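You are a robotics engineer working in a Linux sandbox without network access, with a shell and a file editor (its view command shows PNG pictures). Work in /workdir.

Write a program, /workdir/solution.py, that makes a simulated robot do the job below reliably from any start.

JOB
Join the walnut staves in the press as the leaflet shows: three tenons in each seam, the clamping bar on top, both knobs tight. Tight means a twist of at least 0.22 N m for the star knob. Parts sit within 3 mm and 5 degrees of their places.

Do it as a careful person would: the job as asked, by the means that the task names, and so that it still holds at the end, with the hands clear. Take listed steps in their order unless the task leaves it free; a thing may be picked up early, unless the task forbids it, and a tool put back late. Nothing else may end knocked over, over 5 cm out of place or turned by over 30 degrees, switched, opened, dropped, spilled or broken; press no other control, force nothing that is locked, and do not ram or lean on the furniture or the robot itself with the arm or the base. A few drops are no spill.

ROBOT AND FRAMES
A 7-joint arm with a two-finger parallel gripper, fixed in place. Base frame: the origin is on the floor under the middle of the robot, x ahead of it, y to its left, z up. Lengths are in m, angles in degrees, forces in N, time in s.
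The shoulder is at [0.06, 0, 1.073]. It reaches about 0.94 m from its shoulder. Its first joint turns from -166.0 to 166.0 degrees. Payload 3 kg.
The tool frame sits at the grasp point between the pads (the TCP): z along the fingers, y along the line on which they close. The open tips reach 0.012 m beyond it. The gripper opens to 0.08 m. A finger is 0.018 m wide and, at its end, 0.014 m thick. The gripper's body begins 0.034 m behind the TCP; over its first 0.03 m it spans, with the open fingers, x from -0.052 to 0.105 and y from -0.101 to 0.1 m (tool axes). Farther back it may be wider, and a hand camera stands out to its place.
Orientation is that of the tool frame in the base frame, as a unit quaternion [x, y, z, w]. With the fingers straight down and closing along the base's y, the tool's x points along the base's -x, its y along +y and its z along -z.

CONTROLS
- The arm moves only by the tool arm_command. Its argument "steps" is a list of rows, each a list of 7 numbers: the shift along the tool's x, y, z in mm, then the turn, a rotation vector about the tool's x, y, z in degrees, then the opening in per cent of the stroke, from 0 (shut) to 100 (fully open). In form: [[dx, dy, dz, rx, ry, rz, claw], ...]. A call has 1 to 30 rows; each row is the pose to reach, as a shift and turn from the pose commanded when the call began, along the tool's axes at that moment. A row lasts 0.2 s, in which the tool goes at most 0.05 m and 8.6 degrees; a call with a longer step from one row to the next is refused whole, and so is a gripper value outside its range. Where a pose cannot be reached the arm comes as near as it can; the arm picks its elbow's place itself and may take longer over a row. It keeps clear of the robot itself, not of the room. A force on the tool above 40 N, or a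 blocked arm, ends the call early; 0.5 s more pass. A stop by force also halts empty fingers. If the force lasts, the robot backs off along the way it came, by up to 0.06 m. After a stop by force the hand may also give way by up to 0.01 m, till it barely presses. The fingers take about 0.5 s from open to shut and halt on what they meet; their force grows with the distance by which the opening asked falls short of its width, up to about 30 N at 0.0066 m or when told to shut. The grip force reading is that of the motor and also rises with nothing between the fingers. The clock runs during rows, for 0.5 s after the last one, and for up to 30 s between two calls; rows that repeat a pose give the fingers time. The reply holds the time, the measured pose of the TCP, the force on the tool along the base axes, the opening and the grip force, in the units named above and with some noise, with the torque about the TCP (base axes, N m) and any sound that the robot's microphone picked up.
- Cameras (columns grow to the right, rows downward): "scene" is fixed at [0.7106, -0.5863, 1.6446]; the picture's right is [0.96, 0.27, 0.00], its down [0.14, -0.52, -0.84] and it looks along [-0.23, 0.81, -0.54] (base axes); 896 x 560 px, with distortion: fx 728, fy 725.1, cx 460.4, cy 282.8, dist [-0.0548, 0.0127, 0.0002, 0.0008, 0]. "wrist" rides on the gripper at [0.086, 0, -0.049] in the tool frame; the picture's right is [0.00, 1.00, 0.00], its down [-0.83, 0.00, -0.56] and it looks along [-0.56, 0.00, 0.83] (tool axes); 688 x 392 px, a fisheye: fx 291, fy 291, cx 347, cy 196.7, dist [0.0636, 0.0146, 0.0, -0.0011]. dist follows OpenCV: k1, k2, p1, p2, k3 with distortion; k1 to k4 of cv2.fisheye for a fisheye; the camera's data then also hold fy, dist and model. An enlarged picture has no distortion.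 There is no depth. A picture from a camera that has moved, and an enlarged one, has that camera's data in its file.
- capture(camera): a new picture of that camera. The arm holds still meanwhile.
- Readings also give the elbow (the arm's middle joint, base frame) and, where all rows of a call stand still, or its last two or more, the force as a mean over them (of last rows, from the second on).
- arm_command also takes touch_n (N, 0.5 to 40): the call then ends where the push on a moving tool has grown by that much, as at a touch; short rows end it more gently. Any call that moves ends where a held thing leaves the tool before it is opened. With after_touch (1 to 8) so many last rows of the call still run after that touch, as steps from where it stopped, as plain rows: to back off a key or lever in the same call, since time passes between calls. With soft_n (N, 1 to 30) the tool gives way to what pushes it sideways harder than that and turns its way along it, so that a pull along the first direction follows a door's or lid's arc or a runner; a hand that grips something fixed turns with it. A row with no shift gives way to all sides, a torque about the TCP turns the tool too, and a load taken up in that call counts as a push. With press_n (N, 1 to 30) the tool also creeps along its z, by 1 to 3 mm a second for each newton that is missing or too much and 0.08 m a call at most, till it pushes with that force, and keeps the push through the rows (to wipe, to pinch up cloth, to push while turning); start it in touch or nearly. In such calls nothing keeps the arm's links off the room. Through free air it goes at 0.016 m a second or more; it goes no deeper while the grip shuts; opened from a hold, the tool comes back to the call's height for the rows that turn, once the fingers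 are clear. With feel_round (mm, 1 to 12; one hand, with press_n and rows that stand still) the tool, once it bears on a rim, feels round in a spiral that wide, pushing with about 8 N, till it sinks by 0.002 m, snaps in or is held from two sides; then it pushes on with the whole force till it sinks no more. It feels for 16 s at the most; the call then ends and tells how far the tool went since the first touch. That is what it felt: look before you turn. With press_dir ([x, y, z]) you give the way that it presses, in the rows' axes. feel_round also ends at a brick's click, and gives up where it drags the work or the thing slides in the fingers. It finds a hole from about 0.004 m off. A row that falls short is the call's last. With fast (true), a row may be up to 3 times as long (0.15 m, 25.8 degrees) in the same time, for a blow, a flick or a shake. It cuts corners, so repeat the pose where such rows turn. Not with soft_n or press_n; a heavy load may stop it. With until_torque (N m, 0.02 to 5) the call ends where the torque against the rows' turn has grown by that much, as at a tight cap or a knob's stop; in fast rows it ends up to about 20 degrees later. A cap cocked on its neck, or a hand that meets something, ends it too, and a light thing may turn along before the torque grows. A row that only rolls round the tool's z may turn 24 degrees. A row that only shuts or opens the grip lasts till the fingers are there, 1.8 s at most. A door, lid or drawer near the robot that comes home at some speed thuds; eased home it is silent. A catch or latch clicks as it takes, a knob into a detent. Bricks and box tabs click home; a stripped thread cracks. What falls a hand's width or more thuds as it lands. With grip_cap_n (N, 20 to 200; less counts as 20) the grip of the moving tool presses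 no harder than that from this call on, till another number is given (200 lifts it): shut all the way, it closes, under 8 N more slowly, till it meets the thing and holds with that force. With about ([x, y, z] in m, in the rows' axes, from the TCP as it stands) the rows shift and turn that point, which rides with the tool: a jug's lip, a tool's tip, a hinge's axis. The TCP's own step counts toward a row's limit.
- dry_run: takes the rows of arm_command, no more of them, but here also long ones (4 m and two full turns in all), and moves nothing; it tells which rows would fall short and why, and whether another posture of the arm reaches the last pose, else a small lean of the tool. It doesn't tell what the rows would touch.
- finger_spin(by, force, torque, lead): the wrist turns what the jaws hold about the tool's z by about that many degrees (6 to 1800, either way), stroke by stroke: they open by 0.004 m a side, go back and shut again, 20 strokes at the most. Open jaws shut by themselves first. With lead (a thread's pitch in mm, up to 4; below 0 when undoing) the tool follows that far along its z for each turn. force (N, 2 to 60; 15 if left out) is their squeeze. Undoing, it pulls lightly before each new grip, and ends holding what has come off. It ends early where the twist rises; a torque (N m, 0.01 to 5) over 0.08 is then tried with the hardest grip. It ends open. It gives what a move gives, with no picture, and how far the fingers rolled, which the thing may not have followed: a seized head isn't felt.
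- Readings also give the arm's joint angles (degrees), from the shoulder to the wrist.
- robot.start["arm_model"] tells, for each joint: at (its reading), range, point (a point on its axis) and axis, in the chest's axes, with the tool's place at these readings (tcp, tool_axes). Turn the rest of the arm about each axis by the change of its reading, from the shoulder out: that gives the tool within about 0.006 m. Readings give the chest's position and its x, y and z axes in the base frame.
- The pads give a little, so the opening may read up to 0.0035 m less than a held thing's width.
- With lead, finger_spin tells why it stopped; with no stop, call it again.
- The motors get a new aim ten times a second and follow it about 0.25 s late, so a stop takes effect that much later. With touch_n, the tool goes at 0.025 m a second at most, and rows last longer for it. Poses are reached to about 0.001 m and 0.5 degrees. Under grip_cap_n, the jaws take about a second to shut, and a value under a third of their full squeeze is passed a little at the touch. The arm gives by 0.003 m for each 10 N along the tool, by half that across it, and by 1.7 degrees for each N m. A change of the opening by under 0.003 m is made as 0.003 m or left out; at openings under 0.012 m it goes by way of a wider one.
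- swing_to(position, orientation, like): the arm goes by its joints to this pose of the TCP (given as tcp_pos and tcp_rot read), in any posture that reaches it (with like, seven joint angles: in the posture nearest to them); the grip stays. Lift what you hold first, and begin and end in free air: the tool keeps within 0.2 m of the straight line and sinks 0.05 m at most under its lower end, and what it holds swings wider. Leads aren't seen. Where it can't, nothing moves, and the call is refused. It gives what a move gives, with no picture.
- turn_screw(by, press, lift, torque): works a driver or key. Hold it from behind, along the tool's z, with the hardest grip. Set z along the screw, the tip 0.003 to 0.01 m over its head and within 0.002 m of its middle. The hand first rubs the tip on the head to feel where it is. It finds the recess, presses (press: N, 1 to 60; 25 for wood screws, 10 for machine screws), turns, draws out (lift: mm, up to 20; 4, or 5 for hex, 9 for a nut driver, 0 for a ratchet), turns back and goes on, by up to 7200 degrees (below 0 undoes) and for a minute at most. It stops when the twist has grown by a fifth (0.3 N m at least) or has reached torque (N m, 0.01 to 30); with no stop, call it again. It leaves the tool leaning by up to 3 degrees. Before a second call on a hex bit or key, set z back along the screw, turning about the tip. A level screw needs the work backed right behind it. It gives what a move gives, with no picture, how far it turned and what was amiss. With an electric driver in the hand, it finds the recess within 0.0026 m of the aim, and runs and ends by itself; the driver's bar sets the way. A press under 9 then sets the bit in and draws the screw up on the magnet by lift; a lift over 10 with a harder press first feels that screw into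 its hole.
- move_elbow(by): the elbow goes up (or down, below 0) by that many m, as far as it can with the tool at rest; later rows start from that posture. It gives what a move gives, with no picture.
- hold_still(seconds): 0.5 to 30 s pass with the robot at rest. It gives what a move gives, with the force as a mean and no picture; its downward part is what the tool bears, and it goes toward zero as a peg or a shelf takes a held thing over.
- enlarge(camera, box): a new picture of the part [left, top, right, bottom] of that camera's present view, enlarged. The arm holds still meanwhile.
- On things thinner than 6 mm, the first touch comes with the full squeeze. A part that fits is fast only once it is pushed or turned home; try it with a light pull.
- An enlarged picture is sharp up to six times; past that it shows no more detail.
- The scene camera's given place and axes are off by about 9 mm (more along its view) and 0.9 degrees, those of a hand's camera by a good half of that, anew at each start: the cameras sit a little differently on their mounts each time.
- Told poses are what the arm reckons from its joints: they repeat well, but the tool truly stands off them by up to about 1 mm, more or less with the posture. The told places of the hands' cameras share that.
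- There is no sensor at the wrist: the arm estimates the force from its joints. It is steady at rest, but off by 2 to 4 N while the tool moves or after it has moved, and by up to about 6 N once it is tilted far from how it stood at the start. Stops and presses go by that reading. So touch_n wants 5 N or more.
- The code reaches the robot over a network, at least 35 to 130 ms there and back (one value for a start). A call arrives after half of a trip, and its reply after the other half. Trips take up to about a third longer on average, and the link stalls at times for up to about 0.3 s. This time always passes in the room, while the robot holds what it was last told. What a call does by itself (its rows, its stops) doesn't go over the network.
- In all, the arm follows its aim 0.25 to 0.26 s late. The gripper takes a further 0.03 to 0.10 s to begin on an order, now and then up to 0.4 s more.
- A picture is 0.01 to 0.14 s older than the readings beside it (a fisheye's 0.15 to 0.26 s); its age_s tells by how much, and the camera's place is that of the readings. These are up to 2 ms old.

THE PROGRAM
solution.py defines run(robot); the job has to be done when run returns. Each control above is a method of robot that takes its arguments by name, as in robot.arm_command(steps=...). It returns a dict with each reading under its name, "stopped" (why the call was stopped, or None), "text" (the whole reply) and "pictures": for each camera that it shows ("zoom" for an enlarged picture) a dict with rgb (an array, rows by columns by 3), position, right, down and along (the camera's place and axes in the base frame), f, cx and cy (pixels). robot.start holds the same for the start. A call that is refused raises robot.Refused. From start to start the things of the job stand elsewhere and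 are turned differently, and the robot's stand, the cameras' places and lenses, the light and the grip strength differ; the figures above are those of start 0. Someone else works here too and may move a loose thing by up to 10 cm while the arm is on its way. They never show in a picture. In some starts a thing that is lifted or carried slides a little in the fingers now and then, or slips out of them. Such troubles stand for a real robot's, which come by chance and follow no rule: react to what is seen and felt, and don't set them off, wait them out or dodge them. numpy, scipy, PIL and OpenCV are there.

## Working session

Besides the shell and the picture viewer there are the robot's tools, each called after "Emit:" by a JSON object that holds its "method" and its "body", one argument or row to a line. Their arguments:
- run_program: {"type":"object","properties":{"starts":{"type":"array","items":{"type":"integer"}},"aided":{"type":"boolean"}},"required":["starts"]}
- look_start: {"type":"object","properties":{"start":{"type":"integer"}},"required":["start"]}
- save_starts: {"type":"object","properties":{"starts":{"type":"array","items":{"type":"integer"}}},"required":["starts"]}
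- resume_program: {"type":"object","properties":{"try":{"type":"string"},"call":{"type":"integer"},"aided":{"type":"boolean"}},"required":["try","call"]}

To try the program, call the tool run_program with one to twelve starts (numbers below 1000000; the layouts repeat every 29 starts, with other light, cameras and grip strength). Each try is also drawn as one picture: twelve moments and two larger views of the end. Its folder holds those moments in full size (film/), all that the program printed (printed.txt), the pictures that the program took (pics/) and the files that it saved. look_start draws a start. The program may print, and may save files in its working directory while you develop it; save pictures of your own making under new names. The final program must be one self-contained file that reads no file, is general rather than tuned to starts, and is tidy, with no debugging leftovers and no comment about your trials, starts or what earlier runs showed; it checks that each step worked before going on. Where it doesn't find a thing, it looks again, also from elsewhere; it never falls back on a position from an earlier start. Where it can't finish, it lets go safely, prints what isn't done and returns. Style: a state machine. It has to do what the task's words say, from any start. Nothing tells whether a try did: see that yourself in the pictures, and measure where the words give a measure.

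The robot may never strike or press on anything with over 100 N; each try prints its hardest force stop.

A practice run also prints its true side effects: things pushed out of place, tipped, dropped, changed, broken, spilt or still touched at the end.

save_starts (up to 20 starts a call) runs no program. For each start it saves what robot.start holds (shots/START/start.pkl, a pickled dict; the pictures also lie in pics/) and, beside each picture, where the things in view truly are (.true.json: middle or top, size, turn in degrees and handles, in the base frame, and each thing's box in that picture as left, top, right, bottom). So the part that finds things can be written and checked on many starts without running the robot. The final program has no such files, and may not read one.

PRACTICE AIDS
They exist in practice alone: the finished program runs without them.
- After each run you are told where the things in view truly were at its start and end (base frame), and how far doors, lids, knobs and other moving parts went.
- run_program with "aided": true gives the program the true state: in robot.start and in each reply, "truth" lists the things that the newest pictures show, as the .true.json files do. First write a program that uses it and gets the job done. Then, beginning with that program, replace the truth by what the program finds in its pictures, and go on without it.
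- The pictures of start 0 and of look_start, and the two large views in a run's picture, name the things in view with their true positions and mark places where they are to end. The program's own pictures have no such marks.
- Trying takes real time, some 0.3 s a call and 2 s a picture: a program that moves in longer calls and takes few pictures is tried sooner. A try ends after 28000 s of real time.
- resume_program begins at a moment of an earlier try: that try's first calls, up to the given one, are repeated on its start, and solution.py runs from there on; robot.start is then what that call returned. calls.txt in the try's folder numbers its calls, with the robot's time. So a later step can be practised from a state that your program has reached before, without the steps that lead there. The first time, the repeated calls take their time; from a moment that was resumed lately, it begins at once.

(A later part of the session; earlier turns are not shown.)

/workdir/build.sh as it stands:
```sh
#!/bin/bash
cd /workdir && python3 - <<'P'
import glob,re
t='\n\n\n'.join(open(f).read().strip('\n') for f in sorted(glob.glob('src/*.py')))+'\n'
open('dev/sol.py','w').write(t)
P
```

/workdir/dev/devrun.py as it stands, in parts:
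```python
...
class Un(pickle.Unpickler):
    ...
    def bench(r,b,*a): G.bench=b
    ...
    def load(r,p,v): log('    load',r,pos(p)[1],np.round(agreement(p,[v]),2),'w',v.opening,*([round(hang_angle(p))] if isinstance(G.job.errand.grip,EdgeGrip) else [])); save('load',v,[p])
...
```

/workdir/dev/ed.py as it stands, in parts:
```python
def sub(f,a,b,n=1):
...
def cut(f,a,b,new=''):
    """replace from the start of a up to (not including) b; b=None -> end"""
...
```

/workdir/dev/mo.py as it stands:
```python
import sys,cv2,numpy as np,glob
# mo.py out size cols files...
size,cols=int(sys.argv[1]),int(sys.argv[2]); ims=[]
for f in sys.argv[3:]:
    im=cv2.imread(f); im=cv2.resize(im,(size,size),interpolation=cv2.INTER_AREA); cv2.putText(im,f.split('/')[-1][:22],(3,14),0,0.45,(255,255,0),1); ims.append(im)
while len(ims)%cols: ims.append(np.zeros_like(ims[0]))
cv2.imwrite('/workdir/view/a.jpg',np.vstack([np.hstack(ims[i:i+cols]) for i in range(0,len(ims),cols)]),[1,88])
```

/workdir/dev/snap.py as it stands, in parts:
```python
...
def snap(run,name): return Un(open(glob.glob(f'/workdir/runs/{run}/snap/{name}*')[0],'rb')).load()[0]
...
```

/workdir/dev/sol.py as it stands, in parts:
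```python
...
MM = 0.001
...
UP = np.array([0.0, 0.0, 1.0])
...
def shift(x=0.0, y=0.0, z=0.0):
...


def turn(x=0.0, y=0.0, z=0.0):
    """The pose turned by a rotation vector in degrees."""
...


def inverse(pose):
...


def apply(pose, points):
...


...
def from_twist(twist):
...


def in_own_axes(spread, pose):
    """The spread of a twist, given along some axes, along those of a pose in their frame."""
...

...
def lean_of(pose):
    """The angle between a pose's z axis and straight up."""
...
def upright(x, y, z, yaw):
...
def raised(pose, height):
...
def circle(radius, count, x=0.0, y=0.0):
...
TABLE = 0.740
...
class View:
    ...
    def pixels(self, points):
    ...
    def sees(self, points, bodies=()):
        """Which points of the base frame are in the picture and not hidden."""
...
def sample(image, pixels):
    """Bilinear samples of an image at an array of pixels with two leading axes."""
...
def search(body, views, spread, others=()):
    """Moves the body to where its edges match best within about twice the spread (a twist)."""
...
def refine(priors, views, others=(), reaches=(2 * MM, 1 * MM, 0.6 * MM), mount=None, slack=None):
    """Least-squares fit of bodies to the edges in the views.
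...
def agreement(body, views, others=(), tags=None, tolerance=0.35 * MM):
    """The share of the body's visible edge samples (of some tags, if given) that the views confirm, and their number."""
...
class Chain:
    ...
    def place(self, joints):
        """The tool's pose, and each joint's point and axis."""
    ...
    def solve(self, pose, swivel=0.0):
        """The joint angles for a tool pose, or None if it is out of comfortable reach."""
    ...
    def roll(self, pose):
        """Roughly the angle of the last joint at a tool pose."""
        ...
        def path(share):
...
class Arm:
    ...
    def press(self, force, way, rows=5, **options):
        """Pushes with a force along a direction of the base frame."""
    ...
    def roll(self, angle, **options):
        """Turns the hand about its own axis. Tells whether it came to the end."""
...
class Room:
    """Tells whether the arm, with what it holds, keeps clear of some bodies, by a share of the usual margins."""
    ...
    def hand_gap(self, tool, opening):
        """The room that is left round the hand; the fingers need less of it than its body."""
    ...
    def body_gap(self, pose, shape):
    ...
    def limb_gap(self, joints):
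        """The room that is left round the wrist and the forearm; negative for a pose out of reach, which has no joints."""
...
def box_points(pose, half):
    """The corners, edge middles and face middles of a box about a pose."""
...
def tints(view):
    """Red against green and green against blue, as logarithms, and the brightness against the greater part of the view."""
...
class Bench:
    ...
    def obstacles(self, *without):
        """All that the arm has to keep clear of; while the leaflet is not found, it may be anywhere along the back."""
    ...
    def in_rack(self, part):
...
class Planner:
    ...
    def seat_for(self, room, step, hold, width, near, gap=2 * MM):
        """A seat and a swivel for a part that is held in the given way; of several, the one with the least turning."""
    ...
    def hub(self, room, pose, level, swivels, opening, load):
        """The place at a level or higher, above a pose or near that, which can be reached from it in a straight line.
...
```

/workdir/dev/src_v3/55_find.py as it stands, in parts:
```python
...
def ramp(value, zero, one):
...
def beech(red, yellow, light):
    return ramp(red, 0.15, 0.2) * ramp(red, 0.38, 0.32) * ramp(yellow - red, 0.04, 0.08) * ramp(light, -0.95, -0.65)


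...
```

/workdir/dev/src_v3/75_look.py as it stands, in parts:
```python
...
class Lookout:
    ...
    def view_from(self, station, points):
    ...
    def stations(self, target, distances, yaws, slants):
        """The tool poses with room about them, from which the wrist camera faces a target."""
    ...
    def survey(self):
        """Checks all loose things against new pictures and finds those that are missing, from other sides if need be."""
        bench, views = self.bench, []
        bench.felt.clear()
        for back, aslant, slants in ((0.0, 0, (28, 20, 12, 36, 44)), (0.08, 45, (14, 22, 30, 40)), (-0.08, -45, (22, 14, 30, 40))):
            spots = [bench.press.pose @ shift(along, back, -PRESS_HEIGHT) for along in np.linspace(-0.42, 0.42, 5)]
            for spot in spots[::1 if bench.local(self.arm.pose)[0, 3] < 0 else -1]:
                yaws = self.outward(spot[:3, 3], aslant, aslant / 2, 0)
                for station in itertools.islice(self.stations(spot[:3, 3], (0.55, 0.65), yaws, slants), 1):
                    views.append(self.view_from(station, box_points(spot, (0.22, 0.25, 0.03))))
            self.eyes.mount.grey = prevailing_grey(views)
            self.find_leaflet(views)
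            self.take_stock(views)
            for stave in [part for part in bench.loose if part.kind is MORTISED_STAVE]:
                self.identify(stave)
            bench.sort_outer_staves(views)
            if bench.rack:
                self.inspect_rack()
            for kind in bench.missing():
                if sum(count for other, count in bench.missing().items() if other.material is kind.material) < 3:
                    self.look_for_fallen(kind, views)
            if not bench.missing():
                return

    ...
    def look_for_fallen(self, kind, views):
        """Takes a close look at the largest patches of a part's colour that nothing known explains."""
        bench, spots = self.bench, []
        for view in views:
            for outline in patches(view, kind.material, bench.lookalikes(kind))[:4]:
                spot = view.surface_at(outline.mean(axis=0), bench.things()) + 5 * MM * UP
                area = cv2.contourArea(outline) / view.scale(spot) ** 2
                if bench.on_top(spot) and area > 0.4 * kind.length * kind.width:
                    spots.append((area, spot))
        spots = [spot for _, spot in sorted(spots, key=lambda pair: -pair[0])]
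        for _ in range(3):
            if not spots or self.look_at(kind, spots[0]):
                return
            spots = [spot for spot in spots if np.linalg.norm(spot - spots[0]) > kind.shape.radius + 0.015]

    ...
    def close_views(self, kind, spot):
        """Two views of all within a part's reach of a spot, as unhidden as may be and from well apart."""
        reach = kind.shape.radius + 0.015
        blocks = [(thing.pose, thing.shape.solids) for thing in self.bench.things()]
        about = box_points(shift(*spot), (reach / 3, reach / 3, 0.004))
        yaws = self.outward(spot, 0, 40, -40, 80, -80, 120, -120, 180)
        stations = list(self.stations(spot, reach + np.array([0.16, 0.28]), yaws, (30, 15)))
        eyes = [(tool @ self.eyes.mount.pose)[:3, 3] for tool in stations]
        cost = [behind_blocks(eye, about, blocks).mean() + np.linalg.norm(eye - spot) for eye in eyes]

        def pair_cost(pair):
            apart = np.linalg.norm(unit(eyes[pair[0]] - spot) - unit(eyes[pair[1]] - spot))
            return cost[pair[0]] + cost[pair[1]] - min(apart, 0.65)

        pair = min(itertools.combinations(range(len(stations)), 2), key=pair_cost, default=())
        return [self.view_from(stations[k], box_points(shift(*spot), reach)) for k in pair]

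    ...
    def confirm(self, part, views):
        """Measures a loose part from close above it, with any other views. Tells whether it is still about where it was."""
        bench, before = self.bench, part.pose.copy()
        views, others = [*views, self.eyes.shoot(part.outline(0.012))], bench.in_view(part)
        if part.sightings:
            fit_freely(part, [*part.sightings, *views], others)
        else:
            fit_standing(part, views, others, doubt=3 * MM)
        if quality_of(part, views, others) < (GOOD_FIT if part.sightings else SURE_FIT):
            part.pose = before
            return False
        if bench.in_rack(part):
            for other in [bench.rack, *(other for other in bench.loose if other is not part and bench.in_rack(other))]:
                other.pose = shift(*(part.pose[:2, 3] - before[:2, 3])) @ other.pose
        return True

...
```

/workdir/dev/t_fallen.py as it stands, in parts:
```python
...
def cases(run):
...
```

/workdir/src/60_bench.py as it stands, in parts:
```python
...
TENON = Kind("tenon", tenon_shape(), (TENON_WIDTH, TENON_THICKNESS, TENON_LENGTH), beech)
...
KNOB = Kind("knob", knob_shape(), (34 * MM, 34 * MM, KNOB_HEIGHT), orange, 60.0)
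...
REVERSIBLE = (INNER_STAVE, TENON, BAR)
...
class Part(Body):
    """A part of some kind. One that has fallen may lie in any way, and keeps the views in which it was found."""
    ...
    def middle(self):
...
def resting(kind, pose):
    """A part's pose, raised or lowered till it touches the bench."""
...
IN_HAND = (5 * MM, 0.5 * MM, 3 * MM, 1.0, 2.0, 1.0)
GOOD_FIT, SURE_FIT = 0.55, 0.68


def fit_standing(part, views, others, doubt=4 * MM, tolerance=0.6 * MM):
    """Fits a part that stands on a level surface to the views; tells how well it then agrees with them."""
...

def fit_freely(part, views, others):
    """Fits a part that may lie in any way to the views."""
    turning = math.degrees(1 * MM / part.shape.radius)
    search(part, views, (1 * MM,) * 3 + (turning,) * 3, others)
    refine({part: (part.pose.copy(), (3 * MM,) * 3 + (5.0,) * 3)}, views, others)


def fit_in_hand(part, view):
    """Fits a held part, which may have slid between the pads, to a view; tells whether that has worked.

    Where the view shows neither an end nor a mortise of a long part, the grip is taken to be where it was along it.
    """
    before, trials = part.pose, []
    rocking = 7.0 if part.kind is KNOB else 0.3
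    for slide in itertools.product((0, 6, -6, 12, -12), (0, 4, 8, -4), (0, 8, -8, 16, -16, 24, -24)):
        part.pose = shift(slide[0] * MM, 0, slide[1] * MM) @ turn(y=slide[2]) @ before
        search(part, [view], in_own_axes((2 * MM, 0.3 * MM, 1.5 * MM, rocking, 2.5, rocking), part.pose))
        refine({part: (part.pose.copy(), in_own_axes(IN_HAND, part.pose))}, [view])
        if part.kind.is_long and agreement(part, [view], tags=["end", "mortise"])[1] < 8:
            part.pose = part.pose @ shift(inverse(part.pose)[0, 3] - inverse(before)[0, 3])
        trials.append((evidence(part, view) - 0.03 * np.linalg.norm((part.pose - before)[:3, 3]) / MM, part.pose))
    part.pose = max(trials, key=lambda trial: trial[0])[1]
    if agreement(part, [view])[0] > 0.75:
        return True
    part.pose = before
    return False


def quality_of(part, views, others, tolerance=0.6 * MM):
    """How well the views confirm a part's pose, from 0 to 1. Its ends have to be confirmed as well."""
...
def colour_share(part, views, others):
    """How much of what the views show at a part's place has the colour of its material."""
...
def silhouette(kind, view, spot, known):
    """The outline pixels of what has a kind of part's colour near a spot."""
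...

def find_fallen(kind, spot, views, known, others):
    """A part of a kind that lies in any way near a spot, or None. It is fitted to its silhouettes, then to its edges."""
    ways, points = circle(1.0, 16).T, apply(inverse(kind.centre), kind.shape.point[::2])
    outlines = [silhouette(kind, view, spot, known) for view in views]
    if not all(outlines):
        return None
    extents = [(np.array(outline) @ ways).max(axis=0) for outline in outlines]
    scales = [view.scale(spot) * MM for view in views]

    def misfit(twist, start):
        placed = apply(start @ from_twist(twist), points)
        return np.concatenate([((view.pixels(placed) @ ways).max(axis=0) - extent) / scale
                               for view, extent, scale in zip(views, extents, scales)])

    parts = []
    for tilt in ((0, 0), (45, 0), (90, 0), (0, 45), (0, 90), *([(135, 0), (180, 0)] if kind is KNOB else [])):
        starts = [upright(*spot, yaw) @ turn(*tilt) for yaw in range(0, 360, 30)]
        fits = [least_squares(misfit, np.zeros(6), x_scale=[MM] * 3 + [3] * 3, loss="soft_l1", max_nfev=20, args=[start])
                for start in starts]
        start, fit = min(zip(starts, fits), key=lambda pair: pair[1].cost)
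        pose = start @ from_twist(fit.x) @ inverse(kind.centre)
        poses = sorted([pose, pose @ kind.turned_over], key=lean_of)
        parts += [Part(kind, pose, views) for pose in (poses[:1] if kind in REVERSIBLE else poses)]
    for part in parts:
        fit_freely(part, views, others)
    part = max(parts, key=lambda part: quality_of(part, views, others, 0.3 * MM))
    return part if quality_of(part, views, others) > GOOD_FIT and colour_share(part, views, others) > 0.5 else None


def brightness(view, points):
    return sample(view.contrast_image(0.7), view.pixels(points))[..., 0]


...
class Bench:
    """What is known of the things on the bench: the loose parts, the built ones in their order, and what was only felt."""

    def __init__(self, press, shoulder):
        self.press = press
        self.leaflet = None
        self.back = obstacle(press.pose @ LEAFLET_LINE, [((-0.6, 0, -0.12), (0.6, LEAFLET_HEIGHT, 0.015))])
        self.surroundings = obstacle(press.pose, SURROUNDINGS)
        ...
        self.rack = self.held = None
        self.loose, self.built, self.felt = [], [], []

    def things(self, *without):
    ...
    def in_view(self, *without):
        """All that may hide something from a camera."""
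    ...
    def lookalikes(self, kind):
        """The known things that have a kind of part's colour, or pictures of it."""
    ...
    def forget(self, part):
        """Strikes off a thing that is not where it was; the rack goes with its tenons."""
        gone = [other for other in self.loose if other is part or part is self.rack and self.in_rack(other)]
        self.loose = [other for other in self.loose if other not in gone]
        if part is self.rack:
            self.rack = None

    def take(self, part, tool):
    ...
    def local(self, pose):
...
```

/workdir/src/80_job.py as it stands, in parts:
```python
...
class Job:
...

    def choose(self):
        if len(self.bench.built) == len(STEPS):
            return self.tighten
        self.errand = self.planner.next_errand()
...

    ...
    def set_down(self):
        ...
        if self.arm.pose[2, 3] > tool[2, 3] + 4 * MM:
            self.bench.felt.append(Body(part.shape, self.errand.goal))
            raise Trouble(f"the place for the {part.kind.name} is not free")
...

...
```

View /workdir/view/a.jpg

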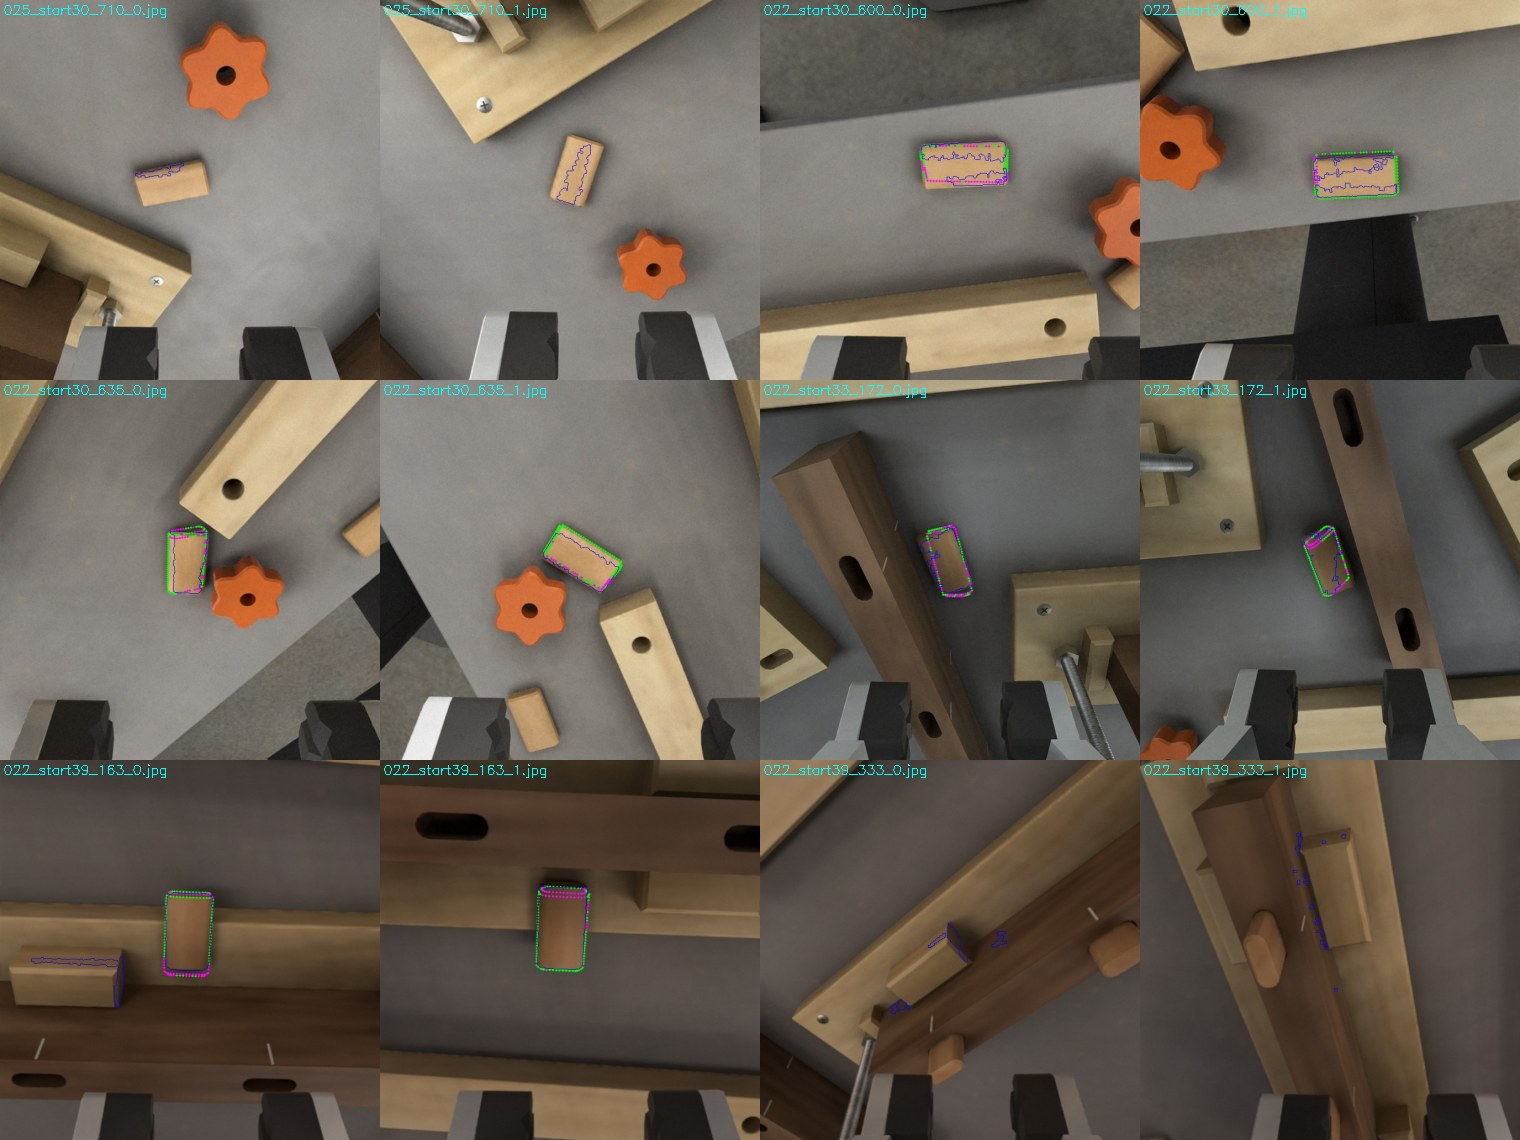

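```bash
cd /workdir; PYTHONPATH=dev python3 - <<'E'
from ed import *
f='src/60_bench.py'
cut(f,"def find_fallen(","def brightness(",'''def poses_by_silhouette(kind, spot, views, known):
    """Poses at which a part near a spot would have the silhouettes that the views show in its colour."""
    ways, points = circle(1.0, 16).T, apply(inverse(kind.centre), kind.shape.point[::2])
    outlines = [silhouette(kind, view, spot, known) for view in views]
    if not all(outlines):
        return
    extents = [(np.array(outline) @ ways).max(axis=0) for outline in outlines]
    scales = [view.scale(spot) * MM for view in views]

    def misfit(twist, start):
        placed = apply(start @ from_twist(twist), points)
        return np.concatenate([((view.pixels(placed) @ ways).max(axis=0) - extent) / scale
                               for view, extent, scale in zip(views, extents, scales)])

    for tilt in ((0, 0), (45, 0), (90, 0), (0, 45), (0, 90), *([(135, 0), (180, 0)] if kind is KNOB else [])):
        starts = [upright(*spot, yaw) @ turn(*tilt) for yaw in range(0, 360, 30)]
        fits = [least_squares(misfit, np.zeros(6), x_scale=[MM] * 3 + [3] * 3, loss="soft_l1", max_nfev=20, args=[start])
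                for start in starts]
        start, fit = min(zip(starts, fits), key=lambda pair: pair[1].cost)
        yield start @ from_twist(fit.x) @ inverse(kind.centre)


def poses_at_rest(kind, spot, views, others):
    """Poses at which a small part that rests on a face, on the level at a spot, matches the edges in the views."""
    level = spot[2] - SPOT_HEIGHT if spot[2] > TABLE + 2 * SPOT_HEIGHT else TABLE
    for tilt, yaw in itertools.product((0, 180 if kind is KNOB else 90), np.arange(0, kind.period, 15)):
        part = Part(kind, raised(resting(kind, upright(*spot, yaw) @ turn(x=tilt) @ inverse(kind.centre)), level - TABLE))
        for size in (1.0, 0.3):
            search(part, views, size * in_own_axes((6 * MM, 6 * MM, 0.7 * MM, 0, 0, 7.0), part.pose), others)
        yield part.pose


def find_fallen(kind, spot, views, known, others):
    """A part of a kind that lies in any way near a spot, or None."""
    parts = []
    for pose in [*poses_by_silhouette(kind, spot, views, known), *(() if kind.is_long else poses_at_rest(kind, spot, views, others))]:
        poses = sorted([pose, pose @ kind.turned_over], key=lean_of)
        parts += [Part(kind, pose, views) for pose in (poses[:1] if kind in REVERSIBLE else poses)]
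    for part in parts:
        fit_freely(part, views, others)
    parts = [part for part in parts if quality_of(part, views, others) > SURE_FIT and colour_share(part, views, others) > 0.25]
    return max(parts, key=lambda part: quality_of(part, views, others, 0.3 * MM), default=None)


''')
sub(f,"GOOD_FIT, SURE_FIT = 0.55, 0.68\n","GOOD_FIT, SURE_FIT = 0.55, 0.68\nSPOT_HEIGHT = 5 * MM\n")
sub('src/75_look.py',"bench.things()) + 5 * MM * UP","bench.things()) + SPOT_HEIGHT * UP")
E
./build.sh; cat > /tmp/c.py <<'E'
import sys; sys.path.insert(0,'/workdir/dev')
from t_fallen import *
np.set_printoptions(precision=2,suppress=True)
def vals(v,pts,others):
    t,l=tints(v); im=np.dstack([t-v.mount.grey,l]).astype(np.float32); s=v.sees(pts,others)
    x=sample(im,v.pixels(pts[None]))[0,s]
    return x
for run in sys.argv[1:]:
  for n,kind,spot,vs,b,old in cases(run):
    if kind is not TENON or (run.endswith('39') and spot[2]>0.765 and n>330): continue
    p=find_fallen(kind,spot,vs,b.lookalikes(kind),b.in_view())
    o=f'{run[4:]} {n} '
    if p:
        x=np.vstack([vals(v,box_points(p.middle(),np.array([.007,.002,.014])),b.in_view()) for v in vs])
        o+=f'{np.round(b.local(p.middle())[:3,3]*1000)} {p.pose[2,:3]} q{quality_of(p,vs,b.in_view()):.2f} c{colour_share(p,vs,b.in_view()):.2f} T{np.median(x,0)}'
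    g=apply(b.press.pose,[(x,y,0.001) for x in np.arange(-.19,.19,.01) for y in (-.042,.042)])
    x=np.vstack([vals(v,g,b.in_view()) for v in vs]); o+=f' M{np.median(x,0)}' if len(x)>3 else ''
    print(o,flush=True)
E
(python3 /tmp/c.py 025_start30 022_start30 022_start21 > /tmp/f1.txt 2>&1 &  python3 /tmp/c.py 022_start33 022_start35 022_start39 022_start48 > /tmp/f2.txt 2>&1; wait); cat /tmp/f1.txt /tmp/f2.txt | sed 's/  */ /g; s/\[ /[/g; s/ \]/]/g; s/0\././g' | cut -c1-150
```

```text
start30 710 [-167. -93. -15.] [.04 1. -.01] q.94 c.50 T[.17 .27 .19] M[.11 .25 .12]
start30 734 [-167. -93. -14.] [.04 1. -.] q.94 c.49 T[.18 .27 .18] M[.11 .26 .09]
start30 741 [112. -6. 3.] [.01 -.05 1.] q.94 c.27 T[.25 .29 -.63] M[.11 .26 .17]
start30 768 [-167. -93. -14.] [.04 1. -.01] q.94 c.50 T[.18 .27 .19] M[.11 .26 .1]
start30 799 [16. -154. -14.] [-.01 1. -.01] q.99 c.91 T[.21 .32 .14]
start30 824 [-167. -93. -14.] [.04 1. -.] q.94 c.48 T[.17 .27 .18] M[.11 .26 .12]
start30 163 [10. -221. -15.] [-.03 1. .01] q.98 c.52 T[.18 .28 .21]
start30 194 [10. -221. -14.] [-.04 1. .01] q.97 c.49 T[.18 .28 .22]
start30 437 [16. -154. -14.] [-. 1. -.01] q.98 c.89 T[.2 .32 .11] M[.1 .26 .02]
start30 573 [16. -154. -14.] [.01 1. -.] q.98 c.91 T[.21 .32 .12] M[.1 .27 -.01]
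start30 600 [101. -221. -14.] [-.03 1. .01] q.98 c.59 T[.18 .28 .25]
start30 635 [16. -154. -15.] [-.02 1. -.02] q1.00 c.90 T[.2 .31 .13]
start30 661 [10. -221. -14.] [-.03 1. .] q.97 c.59 T[.18 .28 .23]
start30 761 [-262. 131. -14.] [. 1. .01] q.99 c.49 T[.17 .27 .14]
start30 789 [16. -154. -15.] [. 1. -.01] q.98 c.92 T[.2 .32 .12] M[.11 .26 .]
start30 841 [-261. 131. -14.] [.04 1. .01] q.97 c.44 T[.17 .26 .15]
start21 120 [401. -136. 1.] [. . 1.] q.97 c.93 T[.22 .31 -.16]
start33 172 [242. -64. -13.] [-. 1. -.] q.81 c.90 T[.22 .32 -.17] M[.11 .27 .03]
start33 352 [263. -114. -15.] [-.01 1. -.] q.90 c.99 T[.25 .35 .03] M[.11 .27 -.05]
start33 386 [262. -113. -15.] [-. 1. -.01] q.95 c.92 T[.23 .32 .13] M[.12 .28 -.01]
start33 431 [-53. 153. -14.] [.02 -1. -.] q.93 c.97 T[.22 .31 .21] M[.12 .28 -.1]
start33 482 [-18. 111. -15.] [.02 1. -.02] q.98 c1.00 T[.22 .32 .21] M[.11 .26 .16]
start33 589 [242. -63. -15.] [-. 1. .02] q.83 c.87 T[.21 .31 .07] M[.11 .28 -.09]
start33 621 [-181. 11. -14.] [-.02 1. -.] q.98 c1.00 T[.22 .33 .23] M[.12 .27 .08]
start35 136 [5. -26. 3.] [.01 1. .01] q.99 c.91 T[.21 .3 -.26] M[.1 .26 .06]
start35 274 [347. -89. 1.] [.04 1. -.01] q.92 c.81 T[.19 .31 .1]
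start39 163 [37. -46. 2.] [. 1. -.01] q.88 c.96 T[.22 .32 .11] M[.12 .27 .21]
start39 201 M[.11 .25 .22]
start39 225 M[.1 .26 .22]
start39 255 M[.12 .25 .16]
start39 263 M[.11 .26 .23]
start39 323 M[.12 .26 .19]
start39 621 [34. -67. -14.] [-.02 -1. .] q.92 c.99 T[.24 .34 .16] M[.14 .29 .18]
start39 704 [87. -67. -14.] [.02 1. .01] q.79 c.99 T[.23 .33 .09] M[.12 .27 .18]
start39 802 [16. -105. -14.] [-.18 .98 -.01] q.97 c.99 T[.22 .33 -.03] M[.12 .28 -.06]
start39 916 [16. -105. -14.] [.19 -.98 -.] q.95 c.99 T[.22 .33 -.01] M[.12 .28 -.01]
start39 992 [161. -105. -15.] [.01 1. -.01] q.98 c.99 T[.23 .33 -.04] M[.12 .29 .06]
start48 186 [-. 1. 55.] [-.01 .02 1.] q.97 c.95 T[.24 .34 .06] M[.11 .25 .05]
start48 239 [-1. 3. 56.] [-.11 .1 .99] q.75 c.93 T[.25 .34 -.05] M[.11 .25 .09]
```

```bash
cd /workdir; PYTHONPATH=dev python3 - <<'E'
from ed import *
f='src/60_bench.py'
cut(f,"def fit_freely(","def fit_in_hand(",'''def fit_freely(part, views, others):
    """Fits a part that may lie in any way to the views. One that nearly lies on a face does so, if they allow it."""
    turning = math.degrees(1 * MM / part.shape.radius)
    search(part, views, (1 * MM,) * 3 + (turning,) * 3, others)
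    refine({part: (part.pose.copy(), (3 * MM,) * 3 + (5.0,) * 3)}, views, others)
    axis = max(np.vstack([part.pose.T[:3, :3], -part.pose.T[:3, :3]]), key=lambda axis: axis[2])
    if axis[2] > 0.95:
        middle = shift(*part.middle()[:3, 3])
        level = Part(part.kind, middle @ turn(*np.degrees(np.cross(axis, UP))) @ inverse(middle) @ part.pose)
        refine({level: (level.pose.copy(), in_own_axes((3 * MM,) * 3 + (0.08, 0.08, 5.0), level.pose))}, views, others)
        if quality_of(level, views, others) > quality_of(part, views, others) - 0.05:
            part.pose = level.pose


''')
sub(f,"colour_share(part, views, others) > 0.25]","colour_share(part, views, others) > 0.5]")
sub('src/55_find.py',"    return ramp(red, 0.15, 0.2) * ramp(red, 0.38, 0.32) * ramp(yellow - red, 0.04, 0.08) * ramp(light, -0.95, -0.65)",
"    return (ramp(red + 0.1 * ramp(light, 0, 1), 0.15, 0.2) * ramp(red, 0.38, 0.32) * ramp(yellow - red, 0.04, 0.08)\n            * ramp(light, -0.95, -0.65))")
E
./build.sh; (python3 /tmp/c.py 025_start30 022_start30 022_start21 > /tmp/f1.txt 2>&1 &  python3 /tmp/c.py 022_start33 022_start35 022_start39 022_start48 > /tmp/f2.txt 2>&1; wait); cat /tmp/f1.txt /tmp/f2.txt | sed 's/  */ /g; s/\[ /[/g; s/ \]/]/g; s/T\[.*//; s/start//' | cut -c1-150 | paste - - ; W=200 dev/lg 022_start31 131 200 | grep -v -E "stock|leaflet|rack"
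```

```text
30 710 [-167. -93. -15.] [0. 1. -0.] q0.94 c0.79 	30 734 [-167. -93. -14.] [0. 1. -0.] q0.94 c0.79 
30 741 M[0.11 0.26 0.17]	30 768 [-167. -93. -14.] [0. 1. -0.] q0.94 c0.78 
30 799 [16. -154. -14.] [-0. 1. -0.] q1.00 c0.98 	30 824 [-167. -93. -14.] [0. 1. -0.] q0.94 c0.77 
30 163 [100. -221. -14.] [0. 1. -0.] q0.98 c0.91 	30 194 [100. -221. -14.] [-0. -1. -0.] q0.97 c0.89 
30 437 [16. -154. -15.] [0. 1. -0.] q0.97 c0.98 	30 573 [16. -154. -14.] [0. 1. -0.] q0.99 c0.98 
30 600 [101. -221. -14.] [-0. 1. -0.] q0.97 c0.97 	30 635 [16. -154. -15.] [-0. 1. -0.] q0.99 c0.98 
30 661 [100. -221. -14.] [-0. 1. -0.] q0.96 c0.96 	30 761 [-262. 131. -15.] [-0. 1. 0.] q0.99 c0.76 
30 789 [16. -154. -15.] [0. 1. -0.] q0.97 c0.99 	30 841 [-261. 131. -14.] [0. 1. 0.] q0.98 c0.74 
21 120 [401. -136. 1.] [0. 0. 1.] q0.97 c0.94 	33 172 [242. -64. -13.] [-0. 1. -0.] q0.80 c0.90 
33 352 [263. -114. -15.] [-0. 1. -0.] q0.89 c0.99 	33 386 [262. -114. -15.] [0. 1. 0.] q0.92 c0.94 
33 431 [-53. 153. -15.] [-0. 1. -0.] q0.96 c0.97 	33 482 [-180. 111. -15.] [0. 1. -0.] q0.97 c1.00 
33 589 [242. -63. -15.] [-0. 1. 0.] q0.91 c0.91 	33 621 [-181. 110. -14.] [-0. 1. -0.] q0.99 c1.00 
35 136 [50. -26. 3.] [0. 1. 0.] q0.99 c0.91 	35 274 [347. -89. 10.] [0. 1. -0.] q0.91 c0.96 
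39 163 [37. -46. 2.] [0. 1. -0.] q0.88 c0.97 	39 201 M[0.11 0.25 0.22]
39 225 M[0.1 0.26 0.22]	39 255 M[0.12 0.25 0.16]
39 263 M[0.11 0.26 0.23]	39 323 M[0.12 0.26 0.19]
39 621 [34. -67. -14.] [0. 1. -0.] q0.93 c0.99 	39 704 [87. -66. -15.] [0. 1. 0.] q0.91 c1.00 
39 802 [161. -106. -15.] [-0. 1. -0.] q0.97 c0.99 	39 916 [160. -106. -15.] [0. 1. -0.] q0.97 c0.99 
39 992 [161. -105. -15.] [-0. 1. -0.] q0.98 c0.99 	48 186 [-0. 0. 55.] [-0. 0. 1.] q0.96 c0.94 
48 239 [-1. 3. 56.] [0.13 -0.13 0.98] q0.76 c0.91 	
[131 246s] fallen first outer stave [-264.5 -184.2 -13.6] (array([-289.9, -159.1, -5.3, -68.8, -66.8, 68.7]), 88, (1.0))
[131 246s] cpu 6s
[131 246s] choose
[131 246s] errand turn first outer stave Face at [-289.9 -159.1 -5.3 -68.8 -66.8 68.7] lean88 o-70 slant32 l0 sw0 m1.0 cost8.8 -> False
[131 246s] approach
[134 253s] confirm True [-289.5 -159 -6.2 -69.7 -67.9 68] 1.0
[134 253s] grasp
[135 259s] touch [-0.5 0 -0.6 -0.2 0 -0.2] F [0.0, -0.2, 0.0] w 0.0702
[136 260s] lift
[137 262s] check_load
[138 262s] load True [0.94 0.13 -0.22 0.5 0.16 -0.1] [1 37] w 0.0559
[138 262s] carry
[138 262s] deliver turn [440.6 -111.8 132.2 -69.3 69.3 69.3] lean 90 slant 58 sw 0.0 joints miny 0
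[146 276s] set_down
[147 276s] load True [-3.22 17.81 0.12 0.13 -0.14 10.62] [1 50] w 0.0559
[148 280s] stop: stopped in row 13: the force on the tool changed by as much as was asked; the commanded pose now lies on the row's line, as far along as the tool got heard: None F [-0.4, 2.1, -2.8] w
[148 280s] touch [-5.1 0.1 -4 0.1 -0.3 -0.1] F [-0.4, 2.1, -2.8] w 0.0559
[150 285s] check_stance
[160 302s] confirm True [438.9 -111.2 132 -69.3 69.5 69.2] 1.0
[160 302s] choose
[160 302s] errand turn first outer stave Face at [438.9 -111.2 132 -69.3 69.5 69.2] lean90 o0 slant90 l0 sw0 m1.0 cost0.0 -> False
[160 302s] approach
[170 314s] confirm False [438.9 -111.2 132 -69.3 69.5 69.2] 0.3
[170 314s] look_again
[180 327s] fallen first outer stave [438.9 -139.2 132] (array([439.1, -111.4, 131.8, -69.2, -69.3, -69.2]), 90, (0.99))
[180 327s] choose
[180 327s] errand turn first outer stave Face at [439.1 -111.4 131.8 -69.2 -69.3 -69.2] lean90 o0 slant90 l0 sw0 m1.0 cost0.0 -> False
[180 327s] approach
[188 337s] confirm False [439.1 -111.4 131.8 -69.2 -69.3 -69.2] 0.34
[188 337s] look_again
[198 350s] fallen first outer stave [439.2 -139.4 131.8] (array([439.3, -111.4, 131.8, -69.2, 69.4, 69.2]), 90, (0.99))
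[198 350s] choose
[198 350s] errand turn first outer stave Face at [439.3 -111.4 131.8 -69.2 69.4 69.2] lean90 o0 slant90 l0 sw0 m1.0 cost0.0 -> False
[198 350s] approach
```

```bash
cd /workdir; python3 dev/mo.py 380 4 runs/022_start31/ov/170_confirm.jpg runs/022_start35/ov/{535_fallen0,535_fallen1,563_fallen1}.jpg; W=170 dev/lg 022_start35 400 640 | grep -E "errand|TROUBLE|confirm|deliver|stop:|fallen" | cut -c1-170 | head -40
```

```text
[400 750s] fallen inner stave [-301.3 -197.6 -13.3] (array([-311.2, -173.3, -5 , -79 , -46.9, 48.8]), 88, (0.83))
[400 750s] errand turn inner stave Face at [-311.2 -173.3 -5 -79 -46.9 48.8] lean88 o-70 slant22 l0 sw0 m1.0 cost6.4 -> False
[406 765s] confirm True [-310.6 -173.3 -6.3 -80.1 -47.9 48.1] 1.0
[410 774s] deliver turn [-187.1 -112.2 131.9 -48 80.4 47.9] lean 90 slant 63 sw 25.0 joints miny 0
[423 794s] stop: stopped in row 14: the force on the tool changed by as much as was asked; the commanded pose now lies on the row's line, as far along as the tool got hea
[438 814s] confirm True [-187.5 -110.6 131.8 -47.6 80.4 47.8] 1.0
[438 814s] errand turn inner stave Face at [-187.5 -110.6 131.8 -47.6 80.4 47.8] lean90 o0 slant90 l0 sw0 m1.0 cost0.0 -> False
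[448 826s] confirm False [-187.5 -110.6 131.8 -47.6 80.4 47.8] 0.19
[459 840s] fallen inner stave [-201 -135.1 131.7] (array([-188.2, -111.1, 131.4, -90.5, -52.5, -89.9]), 90, (0.94))
[459 840s] errand turn inner stave Face at [-188.2 -111.1 131.4 -90.5 -52.5 -89.9] lean90 o0 slant90 l0 sw0 m1.0 cost0.0 -> False
[466 849s] confirm False [-188.2 -111.1 131.4 -90.5 -52.5 -89.9] 0.22
[477 863s] fallen inner stave [-202 -135.5 131.5] (array([-188 , -111.3, 131.3, -90.7, -52.2, -90.2]), 90, (0.97))
[477 863s] errand turn inner stave Face at [-188 -111.3 131.3 -90.7 -52.2 -90.2] lean90 o0 slant90 l0 sw0 m1.0 cost0.0 -> False
[484 871s] confirm False [-188 -111.3 131.3 -90.7 -52.2 -90.2] 0.09
[495 886s] fallen inner stave [-201.9 -135.6 131.4] (array([-214.8, -158.9, 131.5, 47.1, -80.9, 46.7]), 90, (0.9))
[495 886s] errand turn inner stave Face at [-214.8 -158.9 131.5 47.1 -80.9 46.7] lean90 o0 slant90 l0 sw0 m1.0 cost0.0 -> False
[505 898s] confirm False [-214.8 -158.9 131.5 47.1 -80.9 46.7] 0.23
[516 912s] fallen inner stave [-200.9 -134.6 131.6] (array([-187.9, -111.3, 131 , -47 , 81 , 47.3]), 90, (0.94))
[516 912s] errand turn inner stave Face at [-187.9 -111.3 131 -47 81 47.3] lean90 o0 slant90 l0 sw0 m1.0 cost0.0 -> False
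[524 922s] confirm False [-187.9 -111.3 131 -47 81 47.3] 0.21
[535 937s] fallen inner stave [-201.7 -135.7 131] None
[563 982s] fallen inner stave [-265.8 -100.5 -13.5] None
[570 1000s] fallen inner stave [-447.5 -39.8 -13.9] None
[599 1049s] fallen inner stave [-266 -100.6 -13.4] None
[611 1072s] fallen inner stave [-476.4 -54 -14.8] None
```

View /workdir/view/a.jpg

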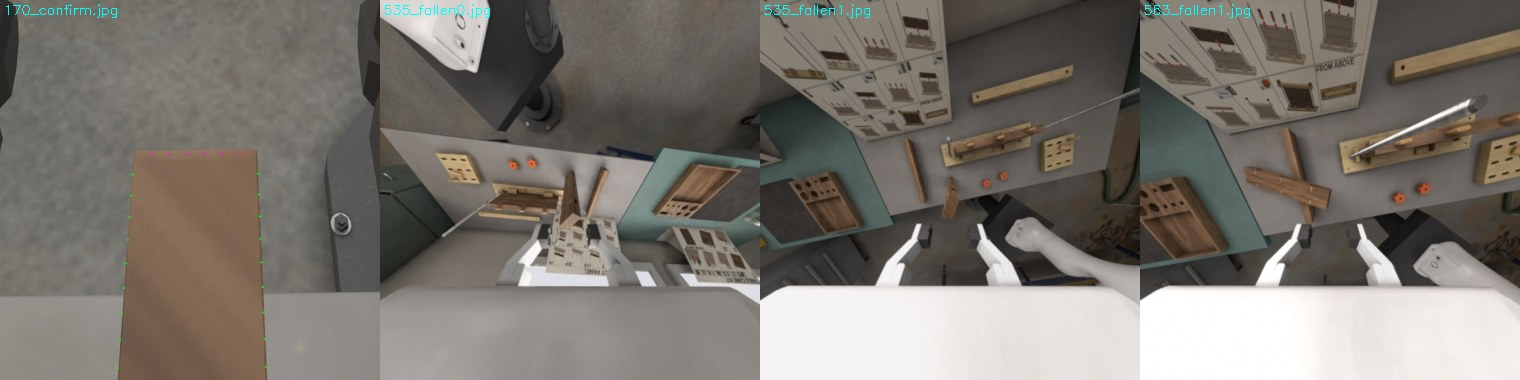

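```bash
cd /workdir; PYTHONPATH=dev python3 - <<'E'
from ed import *
f='src/60_bench.py'
sub(f,'''        """Strikes off a thing that is not where it was; the rack goes with its tenons."""
''','''        """Strikes off a thing that is not where it was, but keeps clear of its place. The rack goes with its tenons."""
''')
sub(f,"        if part is self.rack:\n            self.rack = None\n","        self.shunned += [part]\n        if part is self.rack:\n            self.rack = None\n")
sub(f,"self.felt","self.shunned",0)
sub(f,"the loose parts, the built ones in their order, and what was only felt.","the loose parts, the built ones in their order, and doubtful places.")
f='src/75_look.py'
sub(f,"        bench.felt.clear()\n","")
sub(f,"        return [self.view_from(stations[k], box_points(shift(*spot), reach)) for k in pair]",
'''        height = min(spot[2] - TABLE, kind.length / 2)
        half = np.array([math.sqrt(reach ** 2 - height ** 2)] * 2 + [height + 0.035])
        return [self.view_from(stations[k], box_points(shift(*spot), half)) for k in pair]''')
cut(f,"        if part.sightings:\n            fit_freely(part, [*part.sightings","            part.pose = before",'''        if part.sightings:
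            fit_freely(part, [*part.sightings, *views], others)
            confirmed = agreement(part, views, others, tolerance=1.2 * MM)[0] > GOOD_FIT
        else:
            confirmed = fit_standing(part, views, others, doubt=3 * MM) > SURE_FIT
        if not confirmed:
''')
f='src/80_job.py'
sub(f,"self.bench.felt.append","self.bench.shunned.append")
sub(f,"    def choose(self):\n","    def choose(self):\n        self.bench.shunned.clear()\n")
E
W=170 dev/lg 022_start33 130 700 | grep -E "errand|TROUBLE|DROP|stop: .*held|fallen|load" | grep -v "errand seat tenon Face" | grep -B3 -A1 -E "TROUBLE" | cut -c1-170 | head -70
```

```text
[134 282s] TROUBLE carry the tenon has left the fingers
[143 297s] TROUBLE check_seat the tenon does not sit in its place
[172 348s] fallen tenon [241.6 -61.6 -14.9] (array([236.8, -45.2, -9.3, -70.5, 18.7, 45.8]), 71, (0.65))
--
[216 427s] errand seat inner stave Face at [257.5 11 38 -0.1 -0.1 102.3] lean0 o-36 slant0 l0 sw0 m1.0 cost1.0 -> [0 0 112 0 0 0]
[223 447s] check_load
[224 447s] load True [0.44 0.12 -0.74 -0.22 0.31 -0.15] [1 66] w 0.024
[224 447s] TROUBLE carry there is no place for the inner stave
[225 480s] check_load
[226 480s] load True [0.47 0.17 -0.8 -0.11 0.37 -0.05] [1 66] w 0.024
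[226 480s] TROUBLE carry there is no place for the inner stave
[227 512s] check_load
[228 512s] load True [0.47 0.17 -0.84 0.1 0.4 -0.05] [1 66] w 0.024
[228 512s] TROUBLE carry there is no place for the inner stave
[229 545s] check_load
--
[305 708s] check_load
[306 708s] load True [-0.91 0.29 -1.36 -0.63 0.09 -0.14] [0.97 64] w 0.0074
[309 717s] DROP tenon [335.3 -133.4 148.2 10.4 -27.1 -46.5] 1
[315 730s] TROUBLE carry the tenon has left the fingers
[324 742s] TROUBLE check_seat the tenon does not sit in its place
[352 788s] fallen tenon [262.3 -112.7 -13.9] (array([279.2, -124.9, -14.6, 81.8, 44.5, 43.3]), 90, (0.9))
[352 788s] errand carry tenon Edge at [279.2 -124.9 -14.6 81.8 44.5 43.3] lean90 o0 slant10 l0 sw0 m1.0 cost3.0 -> False
[358 802s] TROUBLE grasp the fingers missed the tenon
[386 850s] fallen tenon [261.7 -112 -15.9] (array([245.6, -102.3, -15.2, -81.6, -43.3, 44.6]), 89, (0.94))
--
[392 868s] check_load
[393 868s] load True [0.23 -2.37 -1 -0.88 0.21 -0.76] [0.99 93] w 0.0206 81
[396 880s] stop: stopped in row 16: the held thing left the tool; the commanded pose is now the measured one heard: thud, thud F [-2.0, -0.4, 0.6] w 0.0 at [164.8 5 285.2
[397 881s] TROUBLE upend the tenon has left the fingers
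[431 940s] fallen tenon [-54 157.1 -13.4] (array([-40.5, 168.3, -14.5, 36 , 104.8, 104]), 90, (0.94))
--
[440 961s] check_load
[441 961s] load True [-0.34 1.65 -0.78 0.64 -0.91 -1.4] [0.98 108] w 0.0206 91
[451 980s] stop: stopped in row 16: the held thing left the tool; the commanded pose is now the measured one heard: thud F [-0.9, -0.8, 0.9] w 0.0 at [-189.7 9.1 288.2]
[452 982s] TROUBLE upend the tenon has left the fingers
[482 1033s] fallen tenon [-179.2 114.1 -14.8] (array([-160.6, 107.7, -15 , -65.4, 76.2, -74.1]), 91, (0.97))
--
[549 1172s] load True [-1.43 0.3 -1.09 -0.53 0.58 -0.11] [0.97 63] w 0.0074
[555 1184s] load True [-1.34 0.23 -1.02 -0.43 0.61 0.07] [1 63] w 0.0074
[560 1194s] errand None
[560 1194s] TROUBLE choose no tenon is within the hand's reach
[589 1243s] fallen tenon [241 -62.1 -15.4] (array([247.1, -82.3, -15.2, -14.2, 119 , -118.7]), 90, (0.92))
--
[629 1322s] check_load
[630 1322s] load True [-0.27 -1.91 0.33 0.23 -0.37 0.55] [1 92] w 0.0206 -80
[633 1333s] stop: stopped in row 14: the held thing left the tool; the commanded pose is now the measured one heard: thud F [-0.2, -0.5, 0.2] w 0.0 at [178.8 -8.3 284.9]
[634 1335s] TROUBLE upend the tenon has left the fingers
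```

```bash
cd /workdir; ./build.sh; W=200 dev/lg 022_start33 226 260 | grep -v -E "stock|leaflet|rack" | head -24;  W=200 dev/lg 022_start33 352 359 | tail -7; cat > /tmp/a.py <<'E'
import sys; sys.path.insert(0,'dev')
from snap import *
j=snap('022_start33','224_carry'); e=j.errand; b=j.bench; b.shunned=[]; ch=j.arm.chain; pl=j.planner; arm=j.arm
np.set_printoptions(precision=3,suppress=True)
room=Room(ch,b.obstacles()); load=b.held
print([(p.kind.name,b.local(p.middle())[:3,3],round(lean_of(p.pose))) for p in b.loose if not b.in_rack(p)])
print('gaps',room.hand_gap(arm.pose,0.024),room.limb_gap(ch.solve(arm.pose,arm.swivel)),room.body_gap(arm.pose@load.pose,load.shape),arm.swivel,b.local(arm.pose)[:3,3])
for lv in (0.893,0.95,1.0,1.1): print(lv,pl.hub(room,arm.pose,lv,(0,0),0.024,load) is not None)
print([ch.solve(raised(arm.pose,z)) for z in (0,0.05,0.1,0.2)], ch.roll(arm.pose))
print(pl.seat_for(room,len(b.built),inverse(load.pose),0.024,arm.pose,gap=0.0))
E
python3 /tmp/a.py
```

```text
[226 480s] load True [0.47 0.17 -0.8 -0.11 0.37 -0.05] [1 66] w 0.024
[226 480s] carry
[226 480s] TROUBLE carry there is no place for the inner stave
[226 480s] cpu 36s
[226 480s] recover
[227 512s] touch [-0.2 -0.1 -0.5 0 0 0] F [-0.8, 1.0, -1.8] w 0.024
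[227 512s] check_load
[228 512s] load True [0.47 0.17 -0.84 0.1 0.4 -0.05] [1 66] w 0.024
[228 512s] carry
[228 512s] TROUBLE carry there is no place for the inner stave
[228 512s] cpu 38s
[228 512s] recover
[229 545s] touch [0.1 -0.2 0.1 0 0 0.2] F [-0.2, -0.2, -2.5] w 0.024
[229 545s] check_load
[230 545s] load True [0.49 0.16 -0.86 0.26 0.49 -0.05] [1 66] w 0.024
[230 545s] carry
[230 545s] deliver carry [319.5 100.3 37.9 0 0 180] lean 0 slant 1 sw 0.0 miny -22.8
[233 561s] set_down
[234 561s] load True [0.51 0.18 -0.95 0.03 0.62 0.01] [1 66] w 0.024
[235 566s] stop: stopped in row 15: the force on the tool changed by as much as was asked; the commanded pose now lies on the row's line, as far along as the tool got heard: None F [0.7, -0.7, -2.9] w
[235 566s] touch [-0.3 0.6 -3.7 -0.2 0 0.1] F [0.7, -0.7, -2.9] w 0.024
[237 569s] choose
[237 569s] errand seat inner stave Face at [319.9 100.9 37.9 0.1 0 179.9] lean0 o0 slant0 l0 sw25 m1.0 cost0.0 -> [0 0 112 0 0 0]
[237 569s] approach
[352 788s] approach
[355 796s] confirm True [279.3 -125.1 -15.2 82.9 44 43.7] 1.0
[355 796s] grasp
[356 800s] touch [0 -0.6 -2.5 -0.2 -0.3 -0.1] F [-0.5, -2.0, 5.0] w 0.0338
[357 801s] stop: stopped in row 1: the force on the tool passed its limit at 40 N (the readings are from after the stop); the commanded pose is now the measured one heard: None F [-0.8, -0.1, 1.3] w 0
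[358 802s] TROUBLE grasp the fingers missed the tenon
[358 802s] recover
[('last outer stave', array([-0.326, -0.034,  0.009]), 0), ('inner stave', array([-0.42 , -0.063,  0.009]), 0), ('knob', array([-0.031, -0.165, -0.007]), 0), ('knob', array([ 0.127, -0.186, -0.007]), 0), ('bar', array([ 0.362, -0.169, -0.007]), 0), ('tenon', array([ 0.241, -0.064, -0.016]), 71)]
gaps 0.0049123210879045654 -1.0 0.01604086447019032 0.0 [ 0.264 -0.024  0.051]
0.893 False
0.95 False
1.0 False
1.1 False
[None, None, None, None] -199.1107461781117
(array([[ 0.706,  0.708, -0.   ,  0.32 ],
       [-0.708,  0.706,  0.001,  0.546],
       [ 0.001, -0.   ,  1.   ,  0.87 ],
       [ 0.   ,  0.   ,  0.   ,  1.   ]]), 0.0)
```

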